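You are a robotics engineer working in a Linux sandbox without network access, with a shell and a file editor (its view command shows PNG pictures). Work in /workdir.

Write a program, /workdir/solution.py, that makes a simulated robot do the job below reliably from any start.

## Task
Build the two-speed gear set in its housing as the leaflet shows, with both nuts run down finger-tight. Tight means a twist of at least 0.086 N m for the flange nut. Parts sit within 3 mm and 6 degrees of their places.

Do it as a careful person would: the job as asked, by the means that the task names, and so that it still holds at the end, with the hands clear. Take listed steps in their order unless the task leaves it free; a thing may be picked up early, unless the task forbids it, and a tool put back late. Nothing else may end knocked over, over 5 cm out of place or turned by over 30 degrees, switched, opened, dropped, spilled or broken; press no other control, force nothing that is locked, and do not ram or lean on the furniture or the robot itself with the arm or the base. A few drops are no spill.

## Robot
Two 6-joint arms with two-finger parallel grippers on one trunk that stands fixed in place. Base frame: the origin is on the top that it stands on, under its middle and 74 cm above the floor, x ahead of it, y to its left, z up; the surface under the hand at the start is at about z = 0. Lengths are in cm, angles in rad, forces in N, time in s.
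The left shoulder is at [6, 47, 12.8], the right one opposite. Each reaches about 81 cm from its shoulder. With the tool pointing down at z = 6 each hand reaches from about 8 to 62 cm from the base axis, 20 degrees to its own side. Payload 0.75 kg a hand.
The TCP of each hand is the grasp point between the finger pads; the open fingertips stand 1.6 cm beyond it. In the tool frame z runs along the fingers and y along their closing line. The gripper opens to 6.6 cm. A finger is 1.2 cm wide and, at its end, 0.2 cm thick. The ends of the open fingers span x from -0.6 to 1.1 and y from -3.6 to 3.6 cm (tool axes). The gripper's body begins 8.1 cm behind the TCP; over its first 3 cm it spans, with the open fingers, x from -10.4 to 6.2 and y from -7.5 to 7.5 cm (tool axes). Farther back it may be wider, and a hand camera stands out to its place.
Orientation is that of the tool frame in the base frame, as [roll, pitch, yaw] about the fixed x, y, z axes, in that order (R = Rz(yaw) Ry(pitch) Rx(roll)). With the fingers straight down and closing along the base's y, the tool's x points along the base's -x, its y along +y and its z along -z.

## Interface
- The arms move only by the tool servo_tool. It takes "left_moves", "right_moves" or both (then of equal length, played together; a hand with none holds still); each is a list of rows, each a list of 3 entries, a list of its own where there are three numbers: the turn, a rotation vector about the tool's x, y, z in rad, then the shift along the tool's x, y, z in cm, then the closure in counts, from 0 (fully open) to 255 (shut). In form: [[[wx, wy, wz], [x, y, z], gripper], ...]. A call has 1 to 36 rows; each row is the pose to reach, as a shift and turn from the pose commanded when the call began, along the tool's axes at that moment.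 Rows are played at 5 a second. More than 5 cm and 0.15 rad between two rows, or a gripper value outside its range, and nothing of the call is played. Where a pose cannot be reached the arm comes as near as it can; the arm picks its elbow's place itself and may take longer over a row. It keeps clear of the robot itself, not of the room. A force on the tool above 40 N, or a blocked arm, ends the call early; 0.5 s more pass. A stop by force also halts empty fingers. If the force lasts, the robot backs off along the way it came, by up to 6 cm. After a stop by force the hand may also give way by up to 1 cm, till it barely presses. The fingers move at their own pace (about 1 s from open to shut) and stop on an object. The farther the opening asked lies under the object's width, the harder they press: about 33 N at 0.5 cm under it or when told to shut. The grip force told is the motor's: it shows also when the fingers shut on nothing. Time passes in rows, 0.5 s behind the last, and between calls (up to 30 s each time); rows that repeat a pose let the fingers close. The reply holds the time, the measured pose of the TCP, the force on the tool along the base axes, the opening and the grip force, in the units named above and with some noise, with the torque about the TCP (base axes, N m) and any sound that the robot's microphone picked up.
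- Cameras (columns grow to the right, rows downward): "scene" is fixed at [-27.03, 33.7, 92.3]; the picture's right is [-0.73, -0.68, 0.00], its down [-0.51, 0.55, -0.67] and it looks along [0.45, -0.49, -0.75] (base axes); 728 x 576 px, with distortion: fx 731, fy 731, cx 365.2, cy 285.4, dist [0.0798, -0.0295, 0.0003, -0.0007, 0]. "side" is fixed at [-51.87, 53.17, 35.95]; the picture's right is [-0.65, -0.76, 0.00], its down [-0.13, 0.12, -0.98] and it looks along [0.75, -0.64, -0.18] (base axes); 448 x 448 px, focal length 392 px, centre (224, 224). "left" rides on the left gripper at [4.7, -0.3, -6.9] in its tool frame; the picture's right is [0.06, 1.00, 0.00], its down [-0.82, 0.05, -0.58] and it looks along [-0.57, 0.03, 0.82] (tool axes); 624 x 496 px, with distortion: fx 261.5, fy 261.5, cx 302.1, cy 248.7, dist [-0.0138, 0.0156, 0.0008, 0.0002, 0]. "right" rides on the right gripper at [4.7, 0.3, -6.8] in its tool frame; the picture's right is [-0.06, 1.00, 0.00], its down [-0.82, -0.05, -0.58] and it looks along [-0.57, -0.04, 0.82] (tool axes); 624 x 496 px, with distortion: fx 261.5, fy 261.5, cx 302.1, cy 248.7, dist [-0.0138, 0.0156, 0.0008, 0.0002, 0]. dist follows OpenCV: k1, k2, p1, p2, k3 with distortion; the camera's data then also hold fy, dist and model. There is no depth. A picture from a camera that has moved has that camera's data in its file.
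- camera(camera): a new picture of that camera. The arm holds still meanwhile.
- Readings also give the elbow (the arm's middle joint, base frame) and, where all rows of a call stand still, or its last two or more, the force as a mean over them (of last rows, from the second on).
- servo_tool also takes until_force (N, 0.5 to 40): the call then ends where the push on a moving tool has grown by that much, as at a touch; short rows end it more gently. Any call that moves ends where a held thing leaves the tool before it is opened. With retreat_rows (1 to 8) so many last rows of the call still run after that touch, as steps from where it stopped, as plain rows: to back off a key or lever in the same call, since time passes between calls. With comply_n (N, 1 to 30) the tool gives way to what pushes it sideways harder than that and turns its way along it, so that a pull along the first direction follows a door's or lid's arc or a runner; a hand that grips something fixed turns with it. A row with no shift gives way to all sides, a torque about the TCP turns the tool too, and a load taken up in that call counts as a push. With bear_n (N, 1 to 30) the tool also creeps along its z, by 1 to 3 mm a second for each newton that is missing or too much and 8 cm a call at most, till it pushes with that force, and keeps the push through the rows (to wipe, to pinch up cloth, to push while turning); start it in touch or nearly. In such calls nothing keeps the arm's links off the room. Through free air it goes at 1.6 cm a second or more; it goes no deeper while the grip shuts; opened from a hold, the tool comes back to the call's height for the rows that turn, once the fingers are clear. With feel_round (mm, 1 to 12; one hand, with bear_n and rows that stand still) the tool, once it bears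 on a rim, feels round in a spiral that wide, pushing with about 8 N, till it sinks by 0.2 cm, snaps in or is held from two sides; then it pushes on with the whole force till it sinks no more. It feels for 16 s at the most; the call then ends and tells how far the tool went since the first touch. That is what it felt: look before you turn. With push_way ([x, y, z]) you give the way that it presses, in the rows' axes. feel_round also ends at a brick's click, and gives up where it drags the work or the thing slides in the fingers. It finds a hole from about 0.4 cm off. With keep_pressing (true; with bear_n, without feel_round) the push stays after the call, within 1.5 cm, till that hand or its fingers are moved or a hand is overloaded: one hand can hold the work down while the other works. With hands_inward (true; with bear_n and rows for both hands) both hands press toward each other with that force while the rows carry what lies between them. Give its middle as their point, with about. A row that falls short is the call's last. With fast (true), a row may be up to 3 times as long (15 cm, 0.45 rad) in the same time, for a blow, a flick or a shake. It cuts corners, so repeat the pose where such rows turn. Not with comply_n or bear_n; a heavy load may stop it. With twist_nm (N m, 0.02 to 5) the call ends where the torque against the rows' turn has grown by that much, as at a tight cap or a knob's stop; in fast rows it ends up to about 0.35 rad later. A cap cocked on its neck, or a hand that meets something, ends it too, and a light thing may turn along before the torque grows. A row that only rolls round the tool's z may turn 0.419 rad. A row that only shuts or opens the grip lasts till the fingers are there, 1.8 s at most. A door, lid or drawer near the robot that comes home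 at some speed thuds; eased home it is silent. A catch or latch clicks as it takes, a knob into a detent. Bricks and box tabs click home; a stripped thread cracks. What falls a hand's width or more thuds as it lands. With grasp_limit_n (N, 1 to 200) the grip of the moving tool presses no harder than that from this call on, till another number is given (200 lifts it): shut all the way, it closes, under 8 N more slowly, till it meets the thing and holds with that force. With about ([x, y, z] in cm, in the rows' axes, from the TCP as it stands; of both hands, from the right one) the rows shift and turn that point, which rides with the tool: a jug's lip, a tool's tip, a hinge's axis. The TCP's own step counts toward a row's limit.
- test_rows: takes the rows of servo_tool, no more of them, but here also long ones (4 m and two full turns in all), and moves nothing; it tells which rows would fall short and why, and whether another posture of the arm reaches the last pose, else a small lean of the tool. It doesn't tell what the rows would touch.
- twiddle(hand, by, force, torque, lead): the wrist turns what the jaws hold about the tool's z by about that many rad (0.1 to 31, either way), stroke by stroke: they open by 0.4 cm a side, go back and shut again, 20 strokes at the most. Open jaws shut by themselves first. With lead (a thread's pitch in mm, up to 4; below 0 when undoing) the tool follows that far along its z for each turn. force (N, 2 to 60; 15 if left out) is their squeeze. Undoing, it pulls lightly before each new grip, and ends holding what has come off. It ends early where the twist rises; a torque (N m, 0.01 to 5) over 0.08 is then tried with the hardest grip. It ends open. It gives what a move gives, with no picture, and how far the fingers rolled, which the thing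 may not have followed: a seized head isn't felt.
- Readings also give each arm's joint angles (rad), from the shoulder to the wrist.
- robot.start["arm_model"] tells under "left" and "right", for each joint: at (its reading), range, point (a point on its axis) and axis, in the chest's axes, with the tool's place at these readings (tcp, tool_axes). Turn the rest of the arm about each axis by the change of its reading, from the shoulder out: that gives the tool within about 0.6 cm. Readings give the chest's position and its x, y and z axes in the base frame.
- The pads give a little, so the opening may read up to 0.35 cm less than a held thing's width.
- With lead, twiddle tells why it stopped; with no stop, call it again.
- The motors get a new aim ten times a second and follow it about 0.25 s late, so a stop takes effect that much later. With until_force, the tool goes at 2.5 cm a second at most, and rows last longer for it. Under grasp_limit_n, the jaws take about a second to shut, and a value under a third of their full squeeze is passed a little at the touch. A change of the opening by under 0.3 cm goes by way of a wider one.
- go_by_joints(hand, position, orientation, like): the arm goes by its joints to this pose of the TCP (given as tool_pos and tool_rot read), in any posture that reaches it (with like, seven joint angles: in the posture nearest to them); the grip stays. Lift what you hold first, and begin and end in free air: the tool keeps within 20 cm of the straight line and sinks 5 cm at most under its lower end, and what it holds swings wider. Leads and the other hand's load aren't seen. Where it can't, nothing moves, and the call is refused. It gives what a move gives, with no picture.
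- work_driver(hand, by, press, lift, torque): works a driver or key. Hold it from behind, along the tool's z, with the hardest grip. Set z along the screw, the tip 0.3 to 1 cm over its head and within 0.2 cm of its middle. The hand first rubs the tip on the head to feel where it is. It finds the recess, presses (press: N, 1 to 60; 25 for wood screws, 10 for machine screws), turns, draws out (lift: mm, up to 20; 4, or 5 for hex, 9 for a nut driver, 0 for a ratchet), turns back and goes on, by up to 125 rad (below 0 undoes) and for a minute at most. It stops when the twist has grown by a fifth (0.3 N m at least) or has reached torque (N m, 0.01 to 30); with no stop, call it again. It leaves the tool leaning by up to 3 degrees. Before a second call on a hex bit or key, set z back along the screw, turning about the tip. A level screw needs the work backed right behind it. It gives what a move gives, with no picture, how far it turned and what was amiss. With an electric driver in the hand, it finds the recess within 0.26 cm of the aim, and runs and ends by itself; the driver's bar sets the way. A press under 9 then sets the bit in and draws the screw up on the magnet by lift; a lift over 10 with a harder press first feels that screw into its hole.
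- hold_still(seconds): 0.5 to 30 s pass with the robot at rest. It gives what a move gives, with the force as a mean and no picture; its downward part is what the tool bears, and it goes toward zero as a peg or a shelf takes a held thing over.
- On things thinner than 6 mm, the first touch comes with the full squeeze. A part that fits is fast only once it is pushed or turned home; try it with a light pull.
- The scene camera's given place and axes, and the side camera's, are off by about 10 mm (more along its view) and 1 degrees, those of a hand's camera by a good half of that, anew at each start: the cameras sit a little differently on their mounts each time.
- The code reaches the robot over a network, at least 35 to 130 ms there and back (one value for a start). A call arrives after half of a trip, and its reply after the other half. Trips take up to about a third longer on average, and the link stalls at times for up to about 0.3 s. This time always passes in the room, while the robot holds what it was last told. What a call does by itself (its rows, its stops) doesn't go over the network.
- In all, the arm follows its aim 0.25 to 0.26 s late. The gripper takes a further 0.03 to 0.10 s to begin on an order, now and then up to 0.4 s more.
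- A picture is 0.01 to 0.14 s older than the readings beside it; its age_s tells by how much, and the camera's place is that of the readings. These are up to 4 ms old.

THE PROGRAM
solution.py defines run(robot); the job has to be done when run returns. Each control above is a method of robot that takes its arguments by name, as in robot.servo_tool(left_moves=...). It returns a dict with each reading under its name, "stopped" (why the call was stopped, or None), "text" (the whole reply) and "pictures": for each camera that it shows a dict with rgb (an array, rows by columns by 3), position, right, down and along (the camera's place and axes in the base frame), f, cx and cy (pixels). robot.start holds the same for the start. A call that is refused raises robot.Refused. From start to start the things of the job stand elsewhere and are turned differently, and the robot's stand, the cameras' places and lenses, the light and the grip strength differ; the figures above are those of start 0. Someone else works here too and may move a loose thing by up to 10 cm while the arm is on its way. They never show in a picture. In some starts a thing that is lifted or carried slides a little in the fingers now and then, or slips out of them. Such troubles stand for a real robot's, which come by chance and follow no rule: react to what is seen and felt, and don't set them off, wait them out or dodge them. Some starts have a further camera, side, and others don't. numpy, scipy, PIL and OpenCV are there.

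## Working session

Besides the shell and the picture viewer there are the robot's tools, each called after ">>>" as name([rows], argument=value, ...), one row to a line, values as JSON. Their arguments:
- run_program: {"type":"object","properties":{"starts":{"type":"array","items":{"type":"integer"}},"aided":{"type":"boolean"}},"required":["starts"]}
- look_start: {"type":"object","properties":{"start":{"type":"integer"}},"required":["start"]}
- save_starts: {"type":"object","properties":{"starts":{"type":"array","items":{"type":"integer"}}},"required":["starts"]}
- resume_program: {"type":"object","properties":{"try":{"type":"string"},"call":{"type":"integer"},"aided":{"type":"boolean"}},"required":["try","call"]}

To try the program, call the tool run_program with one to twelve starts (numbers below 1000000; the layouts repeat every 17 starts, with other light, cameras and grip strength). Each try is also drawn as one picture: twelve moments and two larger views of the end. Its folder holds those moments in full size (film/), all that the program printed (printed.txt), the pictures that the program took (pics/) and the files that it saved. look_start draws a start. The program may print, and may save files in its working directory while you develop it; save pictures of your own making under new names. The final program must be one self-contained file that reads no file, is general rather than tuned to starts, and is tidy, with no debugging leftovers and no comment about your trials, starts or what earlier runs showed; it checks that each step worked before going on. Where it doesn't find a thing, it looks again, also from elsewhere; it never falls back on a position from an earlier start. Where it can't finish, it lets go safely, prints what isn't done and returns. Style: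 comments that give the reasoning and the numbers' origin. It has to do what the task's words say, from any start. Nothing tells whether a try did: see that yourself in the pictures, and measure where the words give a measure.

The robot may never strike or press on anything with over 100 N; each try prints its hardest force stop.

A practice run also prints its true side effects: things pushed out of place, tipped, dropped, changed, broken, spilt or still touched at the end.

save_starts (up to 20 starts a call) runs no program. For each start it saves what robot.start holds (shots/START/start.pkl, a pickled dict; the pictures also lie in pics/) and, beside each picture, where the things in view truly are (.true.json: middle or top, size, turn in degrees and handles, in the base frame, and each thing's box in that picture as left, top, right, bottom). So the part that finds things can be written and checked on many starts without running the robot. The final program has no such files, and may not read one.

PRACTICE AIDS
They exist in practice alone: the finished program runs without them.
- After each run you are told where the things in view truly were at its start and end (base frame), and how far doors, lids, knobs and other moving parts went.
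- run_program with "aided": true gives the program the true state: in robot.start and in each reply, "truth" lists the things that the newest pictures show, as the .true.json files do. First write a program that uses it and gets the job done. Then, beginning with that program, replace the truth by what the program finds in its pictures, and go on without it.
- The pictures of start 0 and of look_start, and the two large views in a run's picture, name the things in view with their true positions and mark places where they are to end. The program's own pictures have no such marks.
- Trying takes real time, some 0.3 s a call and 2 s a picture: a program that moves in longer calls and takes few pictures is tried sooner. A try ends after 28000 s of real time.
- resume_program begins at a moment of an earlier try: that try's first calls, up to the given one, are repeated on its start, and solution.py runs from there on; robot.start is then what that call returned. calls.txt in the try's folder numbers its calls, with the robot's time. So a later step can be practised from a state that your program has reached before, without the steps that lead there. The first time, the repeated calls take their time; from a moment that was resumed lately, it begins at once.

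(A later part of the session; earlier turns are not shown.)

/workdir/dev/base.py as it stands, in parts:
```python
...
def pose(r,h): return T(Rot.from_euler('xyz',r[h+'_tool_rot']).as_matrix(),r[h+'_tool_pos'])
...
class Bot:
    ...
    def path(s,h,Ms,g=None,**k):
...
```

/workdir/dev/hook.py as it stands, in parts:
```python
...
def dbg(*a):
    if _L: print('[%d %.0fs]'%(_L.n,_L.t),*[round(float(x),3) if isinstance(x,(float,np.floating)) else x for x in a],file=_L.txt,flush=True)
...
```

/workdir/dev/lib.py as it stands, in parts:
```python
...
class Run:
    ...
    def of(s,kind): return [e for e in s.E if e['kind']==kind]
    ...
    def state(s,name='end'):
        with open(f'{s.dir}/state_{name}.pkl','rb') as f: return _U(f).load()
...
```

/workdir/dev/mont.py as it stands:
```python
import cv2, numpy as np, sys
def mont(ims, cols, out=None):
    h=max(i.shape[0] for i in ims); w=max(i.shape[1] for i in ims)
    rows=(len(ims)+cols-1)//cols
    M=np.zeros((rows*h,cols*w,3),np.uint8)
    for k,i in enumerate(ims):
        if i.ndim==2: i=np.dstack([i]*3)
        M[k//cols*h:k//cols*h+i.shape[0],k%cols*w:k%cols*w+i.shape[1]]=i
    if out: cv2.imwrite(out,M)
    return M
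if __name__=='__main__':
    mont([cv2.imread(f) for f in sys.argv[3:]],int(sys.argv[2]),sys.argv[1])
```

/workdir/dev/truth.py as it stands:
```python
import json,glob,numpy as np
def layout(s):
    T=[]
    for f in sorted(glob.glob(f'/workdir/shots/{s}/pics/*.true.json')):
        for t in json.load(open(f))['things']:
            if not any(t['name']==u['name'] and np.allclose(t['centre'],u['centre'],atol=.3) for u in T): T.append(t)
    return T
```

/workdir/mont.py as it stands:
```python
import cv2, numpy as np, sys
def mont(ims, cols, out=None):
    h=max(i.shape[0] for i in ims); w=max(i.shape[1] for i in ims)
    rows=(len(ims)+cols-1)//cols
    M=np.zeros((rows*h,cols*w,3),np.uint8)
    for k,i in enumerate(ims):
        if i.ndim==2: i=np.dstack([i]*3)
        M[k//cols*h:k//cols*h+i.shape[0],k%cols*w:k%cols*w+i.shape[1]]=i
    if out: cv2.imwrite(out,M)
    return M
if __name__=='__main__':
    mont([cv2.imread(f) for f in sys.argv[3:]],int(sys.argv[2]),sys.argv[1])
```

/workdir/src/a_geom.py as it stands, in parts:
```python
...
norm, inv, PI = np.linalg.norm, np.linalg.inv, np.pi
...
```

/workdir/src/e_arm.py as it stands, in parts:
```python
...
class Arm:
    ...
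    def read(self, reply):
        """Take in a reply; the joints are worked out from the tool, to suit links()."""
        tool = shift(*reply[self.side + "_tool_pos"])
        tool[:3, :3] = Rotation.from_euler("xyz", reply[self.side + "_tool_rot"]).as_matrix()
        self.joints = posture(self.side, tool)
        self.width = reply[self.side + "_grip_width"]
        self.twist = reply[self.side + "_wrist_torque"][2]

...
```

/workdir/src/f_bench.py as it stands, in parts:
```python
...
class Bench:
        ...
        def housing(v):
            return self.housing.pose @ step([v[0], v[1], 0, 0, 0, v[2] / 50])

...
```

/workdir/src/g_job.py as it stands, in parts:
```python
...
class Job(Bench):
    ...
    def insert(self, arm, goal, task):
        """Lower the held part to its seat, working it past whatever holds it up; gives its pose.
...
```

```bash
cd /workdir; ./sm 039 | grep -v "^#\([0-9]\|1[0-6]\)@[^!<]*$" | grep -v "^$" | grep -v "^#17" | cut -c1-260; W=200 ./lg 039_start130 | sed -n '/STATE 14/,$p' | grep -v "grasp off" | head -24;  W=200 ./lg 039_start133 | sed -n '/STATE 11/,$p' | grep -v "grasp off" | head -36
```

```text
== 039_start117
#16@429,683s <429 RELAY 104.571 0.723 0.842 left [14.  0.] 0.0 0.0> e.89 e.84. b0.36 flange_nut/R c0.8 p0.00 h60 e.83 e.83. H.91 H.91 b10.41 z10.30. z10.19. z10.08. z9.92. z9.78. z9.68.. z9.56. t1.4/0.26 S.81(0.2,-0.1,-0.0|22,2)
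== 039_start127
#1@70,156s ball_bearing/R c1.0 p0.00 h60 e.93 e.15 !!74 the ball bearing is not between the fingers; ball_bearing/R c1.0 p0.00 h60 e- <76 GONE > ball_bearing/R c0.7 p0.00 h60 e.89 e.95. H.92 H.96 H.95 S.96(0.5,0.2,0.2|3,-10)
#11@279,482s <279 RELAY 6.205 0.254 0.779 left [18.  0.] 0.0 0.0> e.81 e.84. b0.02 small_driven_gear/R c0.8 p0.00 h76 e.79 e.90. H.84 H.85 b6.89 H.79 S.80(0.3,-0.3,0.6|4,-12)
#16@442,762s <442 RELAY 104.567 2.065 0.736 left [14.  8.] 0.0 0.3> e.97 e.89. b-0.03 flange_nut/R c0.7 p0.00 h60 e.83 e.89. H.97 H.91 b10.52 s0.66 z10.32.. s0.64 z10.19. s0.65 z10.07. s0.66 z9.91. s0.61 z9.78.. s0.61 z9.65. s0.66 z9.52. t1.4/0.28 S.90(-0.2,-0
== 039_start130
#0@35,92s ball_bearing/R c0.4 p0.00 h91 e- <38 GONE > ball_bearing/L c0.5 p0.00 h76 e.82 e.93. H.92 H.95 b2.18 H.96(-0,0,-0|34,10,-0) H.96(-0,0,-0|35,11,-0) S.97(0.7,0.2,0.2|3,-1)
#8@208,364s shift_fork/R c0.6 p0.00 h-44 e.90 e.94. H.89 H.90 H.92 S.88(-0.3,-0.5,-0.2|17,-21) <223 DEVINTERRUPT > !!223 dev: fork again; shift_fork/R c0.9 p0.00 h1 e.77 e.90. H.95 H.97 H.97 S.75(-0.8,-0.8,-0.2|9,-6)
#14@347,582s <347 RELAY 3.497 3.079 0.722 left [22. 20.] 0.0 0.45> e.72 <350 >> servo_tool ["left hand out of reach, approached as far as the arm can: row 3 (row 3: the arm would meet the robot's body; short by> !!350 the hand was stopped on its way down to th
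== 039_start131
#8@235,407s shift_fork/R c0.5 p0.00 h135 e.87 e.84.. H.89 s0.72 H.93 H.94 S.83(0.5,-1.7,-1.3|-12,-12) <251 DEVINTERRUPT > !!251 dev: fork again; shift_fork/R c1.0 p0.00 h0 e.74 e.83. H.92 H.90 H.93 S.79(-0.9,-0.7,0.2|6,-5)
#16@458,762s <458 RELAY 104.568 0.749 0.836 left [14.  0.] 0.0 0.0> e.80 e.84. b0.04 flange_nut/R c0.8 p0.00 h60 e.81 e.87.. H.86 H.87 b10.44 z10.35. z10.23. z10.12.. z9.96... z9.80. z9.71.. z9.56. t1.4/0.32 S.88(-0.2,-0.1,-0.5|-9,1)
== 039_start132
#0@45,120s ball_bearing/L c0.6 p0.00 h75 e.87 e.90. <52 SLIP> !!52 the left arm was stopped on its way; ball_bearing/L c0.6 p0.00 h75 e.85 e.92. !!61 the ball bearing is not in the fingers; ball_bearing/L c0.6 p0.00 h75 e.85 e.89.. H.90(-0,0,-2|7,5,0) H.94 b2.
#12@316,537s bearing_plate/R c1.1 p0.15 h90 e.94 e.69. <324 SLIP> !!324 the right arm was stopped on its way; y0.32 C0.36 y0.14 y0.29 C0.34 y0.30 C0.22 y0.18 y0.28 C0.27 y0.00 y0.08 bearing_plate/L c1.2 p0.15 h-90 e.48 e.46. H.47 H.47 H.46 H.46 b8.55 H.43 H.43
#13@371,913s ball_bearing/L c0.6 p0.00 h-60 e.85 e.91.. H.93 H.96 b9.51 W9.50 H.96 b9.55 W9.52 H.97 b9.51 W9.51 H.96 b9.50 H.97 S.89(-0.3,0.1,5.0|17,-13) !!404 the ball bearing is not on its seat; ball_bearing/L c0.5 p0.00 h-90 e.90 e.95.. H.89 H.92 b9.47 W9.4
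== 039_start133
#8@231,395s shift_fork/R c0.7 p0.00 h-45 e.82 e.88... H.87 H.85 H.90 S.84(-0.4,-0.3,0.1|15,-27) <248 DEVINTERRUPT > !!248 dev: fork again; shift_fork/R c0.9 p0.00 h0 e.69 e.78. H.88 H.85 H.93 S.76(-0.7,-0.4,-0.6|-4,3)
#11@305,501s <305 RELAY 4.429 0.252 0.721 left [14.  4.] 0.0 0.0> e.77 e.85. b0.11 small_driven_gear/R c0.7 p0.00 h76 e- <319 GONE > <321 RELAY 6.734 4.271 0.721 left [14.  4.] 0.0 0.45> e.69 e.77. <328 >> servo_tool ["left hand out of reach, approached as far
== 039_start134
#8@223,373s shift_fork/R c0.6 p0.00 h0 e.85 e.84... H.91 H.93 H.90 H.90 S.70(-0.5,-0.4,0.7|8,21) <240 DEVINTERRUPT > !!240 dev: fork again; shift_fork/R c1.0 p0.00 h135 e.66 e.82.. H.84 H.85 H.83 S.78(0.5,-1.5,-0.6|-10,-8)
#16@456,748s <456 RELAY 104.57 0.677 0.842 left [14.  0.] 0.0 0.0> e.84 e.91. b0.15 flange_nut/R c0.9 p0.00 h60 e.79 e.84. H.91 H.93 b10.40 s0.69 z10.31.. s0.71 z10.20. s0.74 z10.08.... z9.94. s0.75 z9.80. z9.65. z9.55.. t1.5/0.32 S.88(0.4,0.4,1.1|-16,17)
== 039_start135
#8@240,409s shift_fork/R c0.6 p0.00 h-45 e.94 e.92. H.94 H.91 H.96 S.84(-0.6,-0.0,0.0|19,-22) <255 DEVINTERRUPT > !!255 dev: fork again; shift_fork/R c0.9 p0.00 h0 e.70 e.87. H.92 H.92 H.88 S.80(-0.9,-0.1,-0.5|9,-11)
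#16@466,787s <466 RELAY 104.589 0.463 0.835 left [14.  0.] 0.0 0.0> e.81 e.95. b0.12 flange_nut/R c0.8 p0.00 h60 e.85 e.97.. H.72 H.78 b10.55 s0.70 z10.31. s0.72 z10.16.. z10.07. z9.94. z9.78... s0.74 z9.68. z9.53. t1.4/0.28 S.87(0.1,-0.2,-0.0|12,-1)
== 039_start136
#11@293,487s <293 RELAY 5.164 0.743 0.786 left [14.  4.] 0.0 0.0> e.85 e.83. b0.06 small_driven_gear/R c0.8 p0.00 h75 e.76 e.79. H.71 H.69 H.65 H.64 b7.01 H.71 H.71(-0,0,0|16,-1,-526) S.84(0.0,0.1,1.8|-19,12)
== 039_start137
[347 582s] STATE 14
[347 582s] RELAY 3.497 3.079 0.722 left [22.0 20.0] 0.0 0.45
[347 582s] fly left [6.4 5.4 6.3] room 1.244 z 19.679 3
[349 598s] examine [(0.72, 156, ([-0.03, -0.07, 0.19, -0. , 0. , -0. ]))]
[350 600s] >> servo_tool ["left hand out of reach, approached as far as the arm can: row 3 (row 3: the arm would meet the robot's body; short by 0.7 cm and 0.0 rad)"]
[350 600s] TROUBLE the hand was stopped on its way down to the ball bearing ['ball bearing [31.0, -2.1] z[1.9, 2.9] tilt0 yaw150.0', 'ball bearing [31.0, 2.1] z[1.9, 2.9] tilt0 yaw-12.0', 'ball bearin
[350 600s] RELAY 4.659 4.241 0.72 left [22.0 20.0] 0.0 0.45
[350 600s] fly left [6.4 5.3 6.5] room 1.089 z 5.534 3
[352 613s] examine [(0.71, 156, ([ 0.02, 0. , 0. , 0. , -0. , -0. ]))]
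[353 614s] >> servo_tool ["left hand out of reach, approached as far as the arm can: row 3 (row 3: the arm would meet the robot's body; short by 0.4 cm and 0.0 rad)"]
[353 614s] TROUBLE the hand was stopped on its way down to the ball bearing ['ball bearing [31.0, -2.1] z[1.9, 2.9] tilt0 yaw150.0', 'ball bearing [31.0, 2.1] z[1.9, 2.9] tilt0 yaw-12.0', 'ball bearin
[353 614s] RELAY 5.602 5.184 0.72 left [22.0 20.0] 0.0 0.45
[353 614s] fly left [6.4 5.3 6.5] room 1.131 z 19.54 3
[354 623s] >> servo_tool ["left hand out of reach, approached as far as the arm can: row 1 (row 1: the arm would meet the robot's body; short by 1.4 cm and 0.017 rad)"]
[354 623s] TROUBLE the left arm was stopped on its way ['ball bearing [31.0, -2.1] z[1.9, 2.9] tilt0 yaw150.0', 'ball bearing [31.0, 2.1] z[1.9, 2.9] tilt0 yaw-12.0', 'ball bearing [5.9, 4.2] z[0.0, 1
[354 623s] RELAY 6.602 6.184 0.72 left [22.0 20.0] 0.0 0.45
[354 623s] fly left [6.4 5.3 6.5] room 1.027 z 19.538 3
[356 637s] examine [(0.83, 156, ([-0.01, -0. , -0.01, -0. , 0. , 0. ]))]
[357 639s] >> servo_tool ["left hand out of reach, approached as far as the arm can: row 4 (row 4: the arm would meet the robot's body; short by 0.7 cm and 0.0 rad)"]
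[357 639s] TROUBLE the hand was stopped on its way down to the ball bearing ['ball bearing [31.0, -2.1] z[1.9, 2.9] tilt0 yaw150.0', 'ball bearing [31.0, 2.1] z[1.9, 2.9] tilt0 yaw-12.0', 'ball bearin
[357 639s] RELAY 7.621 7.203 0.72 left [22.0 20.0] 0.0 0.45
[357 639s] fly left [6.4 5.3 6.4] room 1.091 z 5.532 3
[358 647s] >> servo_tool ["left hand out of reach, approached as far as the arm can: row 1 (row 1: the arm would meet the robot's body; short by 1.0 cm and 0.017 rad)"]
[358 647s] TROUBLE the left arm was stopped on its way ['ball bearing [31.0, -2.1] z[1.9, 2.9] tilt0 yaw150.0', 'ball bearing [31.0, 2.1] z[1.9, 2.9] tilt0 yaw-12.0', 'ball bearing [5.9, 4.2] z[0.0, 1
[305 501s] STATE 11
[305 501s] RELAY 4.429 0.252 0.721 left [14.0 4.0] 0.0 0.0
[305 501s] fly right [28.0 -43.2 18.0] room 2.269 z 13.7 2
[306 508s] fly left [10.9 19.8 7.0] room 3.841 z 17.717 2
[308 511s] examine [(0.77, 143, ([-0.12, -0.49, -0.04, -0. , -0. , -0. ]))]
[310 513s] examine [(0.85, 135, ([-0.07, -0.05, -0.03, -0. , 0. , 0. ]))]
[311 514s] gripped 3.7 [-0.5 -1.5 -0.4 -0.6 3.4 0.0]
[312 516s] bring 2.163 [1.2 -1.5 0.4 0.5 -3.2 -0.1] 3.7
[312 516s] fly left [14.0 4.0 3.5] room 3.216 z 6.036 2
[314 521s] bring -0.4 [-0.4 -0.8 5.1 -4.1 2.5 0.1] 3.7
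[316 524s] STEP small driven gear right 0.725 pitch 0.0 place 75.764
[316 524s] fly left [28.0 43.2 18.0] room 2.711 z 5.7 2
[317 527s] fly right [14.7 5.0 6.9] room 3.271 z 17.988 2
[319 530s] examine []
[319 530s] GONE
[319 530s] fly right [13.3 -0.8 15.4] room 1.699 z 7.019 2
[321 532s] found small driven gear [5.0 3.9 0.2] 0.813
[321 532s] RELAY 6.734 4.271 0.721 left [14.0 4.0] 0.0 0.45
[321 532s] fly right [28.0 -43.2 18.0] room 1.978 z 15.43 2
[322 543s] fly left [6.6 4.8 6.7] room 1.063 z 17.903 3
[324 549s] examine [(0.69, 124, ([-0.38, -0.31, -0.04, -0. , 0. , -0.01]))]
[326 551s] examine [(0.77, 135, ([-0.03, -0.04, -0.11, -0. , -0. , 0. ]))]
[327 553s] gripped 3.7 [0.9 -0.5 0.2 -0.6 3.4 5.9]
[328 553s] >> servo_tool ["left hand out of reach, approached as far as the arm can: row 1 (row 1: the arm would meet the robot's body; short by 0.3 cm and 0.0 rad)"]
[328 553s] bring 2.286 [-0.2 0.4 -21.9 3.0 0.4 1.7] 3.7
[328 553s] TROUBLE the left arm was stopped with the small driven gear ['small driven gear [5.1, 3.9] z[0.0, 1.4] tilt0 yaw-59.0']
[328 553s] fly left [22.6 31.4 3.4] room 0.0 z 11.894 3
[329 556s] >> servo_tool ["left hand out of reach, approached as far as the arm can: row 1 (row 1: the arm would meet the robot's body; short by 2.4 cm and 0.017 rad)"]
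[329 556s] TROUBLE the left arm was stopped on its way ['small driven gear [5.1, 3.8] z[0.1, 1.5] tilt0 yaw-59.0']
[329 556s] fly left [22.6 31.4 3.4] room -0.014 z 9.893 3
[330 559s] >> servo_tool ["left hand out of reach, approached as far as the arm can: row 1 (row 1: the arm would meet the robot's body; short by 2.1 cm and 0.017 rad)"]
[330 559s] TROUBLE the left arm was stopped on its way ['small driven gear [5.1, 3.8] z[0.1, 1.5] tilt0 yaw-59.0']
[330 559s] fly left [22.6 31.4 3.4] room -0.036 z 9.893 3
[331 562s] >> servo_tool ["left hand out of reach, approached as far as the arm can: row 1 (row 1: the arm would meet the robot's body; short by 2.0 cm and 0.017 rad)"]
[331 562s] TROUBLE the left arm was stopped on its way ['small driven gear [5.1, 3.8] z[0.2, 1.6] tilt0 yaw-59.0']
[331 562s] fly left [22.6 31.4 3.4] room -0.03 z 9.891 3
```

```bash
cd /workdir; cat > t.py <<'EOF'
import sys,re; sys.path.insert(0,'dev')
exec(open('dev/lib.py').read())
for pat in ['029','030','031','032','036','037','038','039']:
  for d in sorted(glob.glob(f'runs/{pat}*')):
    if not os.path.exists(d+'/dbg.txt'): continue
    L=open(d+'/dbg.txt').read().split('\n')
    I=[i for i,l in enumerate(L) if 'left the tool' in l]
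    if not I: continue
    R=Run(os.path.basename(d)); P={e['call']:e for e in R.of('play')}; H=R.state(0).housing.pose[:2,3]
    for i in I:
        n=int(L[i][1:].split()[0]); st=[l for l in L[:i] if ' STEP ' in l or 'RELAY' in l][-1]
        e=P.get(n)
        if not e: continue
        p=e['tool'][:3,3]; T=re.findall(r"'([a-z ]+) \[([-\d.]+), ([-\d.]+)\] z\[([-\d.]+), [-\d.]+\] tilt(\d+)",' '.join(L[i:i+3]))
        T=sorted(T,key=lambda t:norm(p[:2]-[float(t[1]),float(t[2])]))[:1]
        print(R.name,n,e['stack'][-4:-2],'z%.0f'%p[2],'rel',(p[:2]-H).round(),[(t[0],(np.array(t[1:3],float)-H).round().tolist(),t[3],t[4]) for t in T])
EOF
python t.py; python - <<'EOF'
import cv2,glob
f=sorted(glob.glob('/workdir/runs/039_start133/film/*')); print(f[-3:])
EOF
```

```text
029_start4 107 ['travel', 'fly'] z13 rel [-13.  20.] [('input shaft', [-16.0, 24.0], '-0.6', '93')]
030_start59 442 ['fetch', 'pick'] z14 rel [-0.  8.] [('flange nut', [21.0, 12.0], '0.0', '0')]
030_start59 455 ['fetch', 'pick'] z14 rel [-0.  8.] [('flange nut', [21.0, 12.0], '0.0', '0')]
030_start59 468 ['fetch', 'pick'] z14 rel [0. 8.] [('flange nut', [21.0, 12.0], '0.0', '0')]
030_start59 480 ['fetch', 'pick'] z14 rel [-0.  8.] [('flange nut', [21.0, 12.0], '0.0', '0')]
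030_start60 118 ['travel', 'fly'] z6 rel [-18.  18.] [('small drive gear', [-19.0, 18.0], '0.0', '0')]
030_start61 434 ['build', 'do'] z13 rel [-0. -8.] []
030_start61 460 ['fetch', 'pick'] z14 rel [ 0. -8.] [('flange nut', [-0.0, 8.0], '9.5', '0')]
030_start61 472 ['fetch', 'pick'] z14 rel [ 0. -8.] [('flange nut', [-0.0, 8.0], '9.5', '0')]
030_start61 483 ['fetch', 'pick'] z14 rel [ 0. -8.] [('flange nut', [-0.0, 8.0], '9.5', '0')]
030_start61 495 ['fetch', 'pick'] z14 rel [-0. -8.] [('flange nut', [-0.0, 8.0], '9.5', '0')]
030_start61 507 ['fetch', 'pick'] z14 rel [-0. -8.] [('flange nut', [-0.0, 8.0], '9.5', '0')]
030_start61 518 ['fetch', 'pick'] z14 rel [ 0. -8.] [('flange nut', [-0.0, 8.0], '9.5', '0')]
030_start62 266 ['travel', 'fly'] z14 rel [6. 0.] [('small driven gear', [18.0, 3.0], '0.0', '0')]
031_start63 305 ['travel', 'fly'] z13 rel [ 1. -1.] [('bearing plate', [10.0, -5.0], '0.1', '127')]
031_start64 270 ['fetch', 'pick'] z4 rel [-20.  10.] [('small driven gear', [-21.0, 10.0], '0.0', '0')]
032_start76 142 ['travel', 'fly'] z14 rel [-11.  29.] [('small drive gear', [-13.0, 33.0], '0.0', '0')]
036_start102 51 ['travel', 'fly'] z6 rel [0. 2.] [('ball bearing', [8.0, 5.0], '0.0', '0')]
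036_start102 264 ['travel', 'fly'] z14 rel [-10. -27.] [('large drive gear', [-10.0, -32.0], '-0.2', '8')]
036_start102 340 ['travel', 'fly'] z15 rel [4. 3.] [('ball bearing', [7.0, 2.0], '-0.1', '26')]
036_start104 171 ['travel', 'fly'] z20 rel [ 9. 20.] [('output shaft', [10.0, 22.0], '0.9', '0')]
036_start104 222 ['travel', 'fly'] z5 rel [  4. -28.] [('large driven gear', [4.0, -28.0], '0.0', '0')]
036_start106 360 ['hook', 'bring'] z7 rel [-6. -6.] [('shift fork', [-3.0, -13.0], '0.0', '15')]
036_start111 133 ['travel', 'fly'] z12 rel [-16.  16.] [('small drive gear', [-17.0, 18.0], '0.0', '0')]
036_start111 143 ['travel', 'fly'] z14 rel [-15.  16.] [('small drive gear', [-17.0, 18.0], '0.0', '0')]
036_start111 327 ['travel', 'fly'] z14 rel [-0.  0.] [('bearing plate', [-1.0, -0.0], '8.5', '0')]
037_start104 291 ['travel', 'fly'] z14 rel [ 14. -20.] [('bearing plate', [15.0, -21.0], '0.0', '0')]
037_start109 401 ['travel', 'fly'] z15 rel [ 0. 10.] [('flange nut', [-0.0, 7.0], '10.0', '0')]
037_start115 125 ['draw_out', 'bring'] z4 rel [-2. 33.] [('small drive gear', [-2.0, 32.0], '0.0', '0')]
037_start117 452 ['travel', 'fly'] z14 rel [-14.   2.] [('flange nut', [-2.0, 6.0], '2.4', '0')]
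038_start119 300 ['travel', 'fly'] z14 rel [ 10. -23.] [('bearing plate', [12.0, -30.0], '0.0', '0')]
038_start119 329 ['travel', 'fly'] z14 rel [-0.  2.] [('ball bearing', [-1.0, 2.0], '1.9', '0')]
039_start132 52 ['travel', 'fly'] z14 rel [0. 7.] [('ball bearing', [-12.0, 10.0], '0.0', '0')]
039_start132 324 ['travel', 'fly'] z13 rel [ 1. -2.] [('bearing plate', [14.0, -2.0], '-0.4', '172')]
['/workdir/runs/039_start133/film/09_398s.png', '/workdir/runs/039_start133/film/10_492s.png', '/workdir/runs/039_start133/film/11_579s.png']
```

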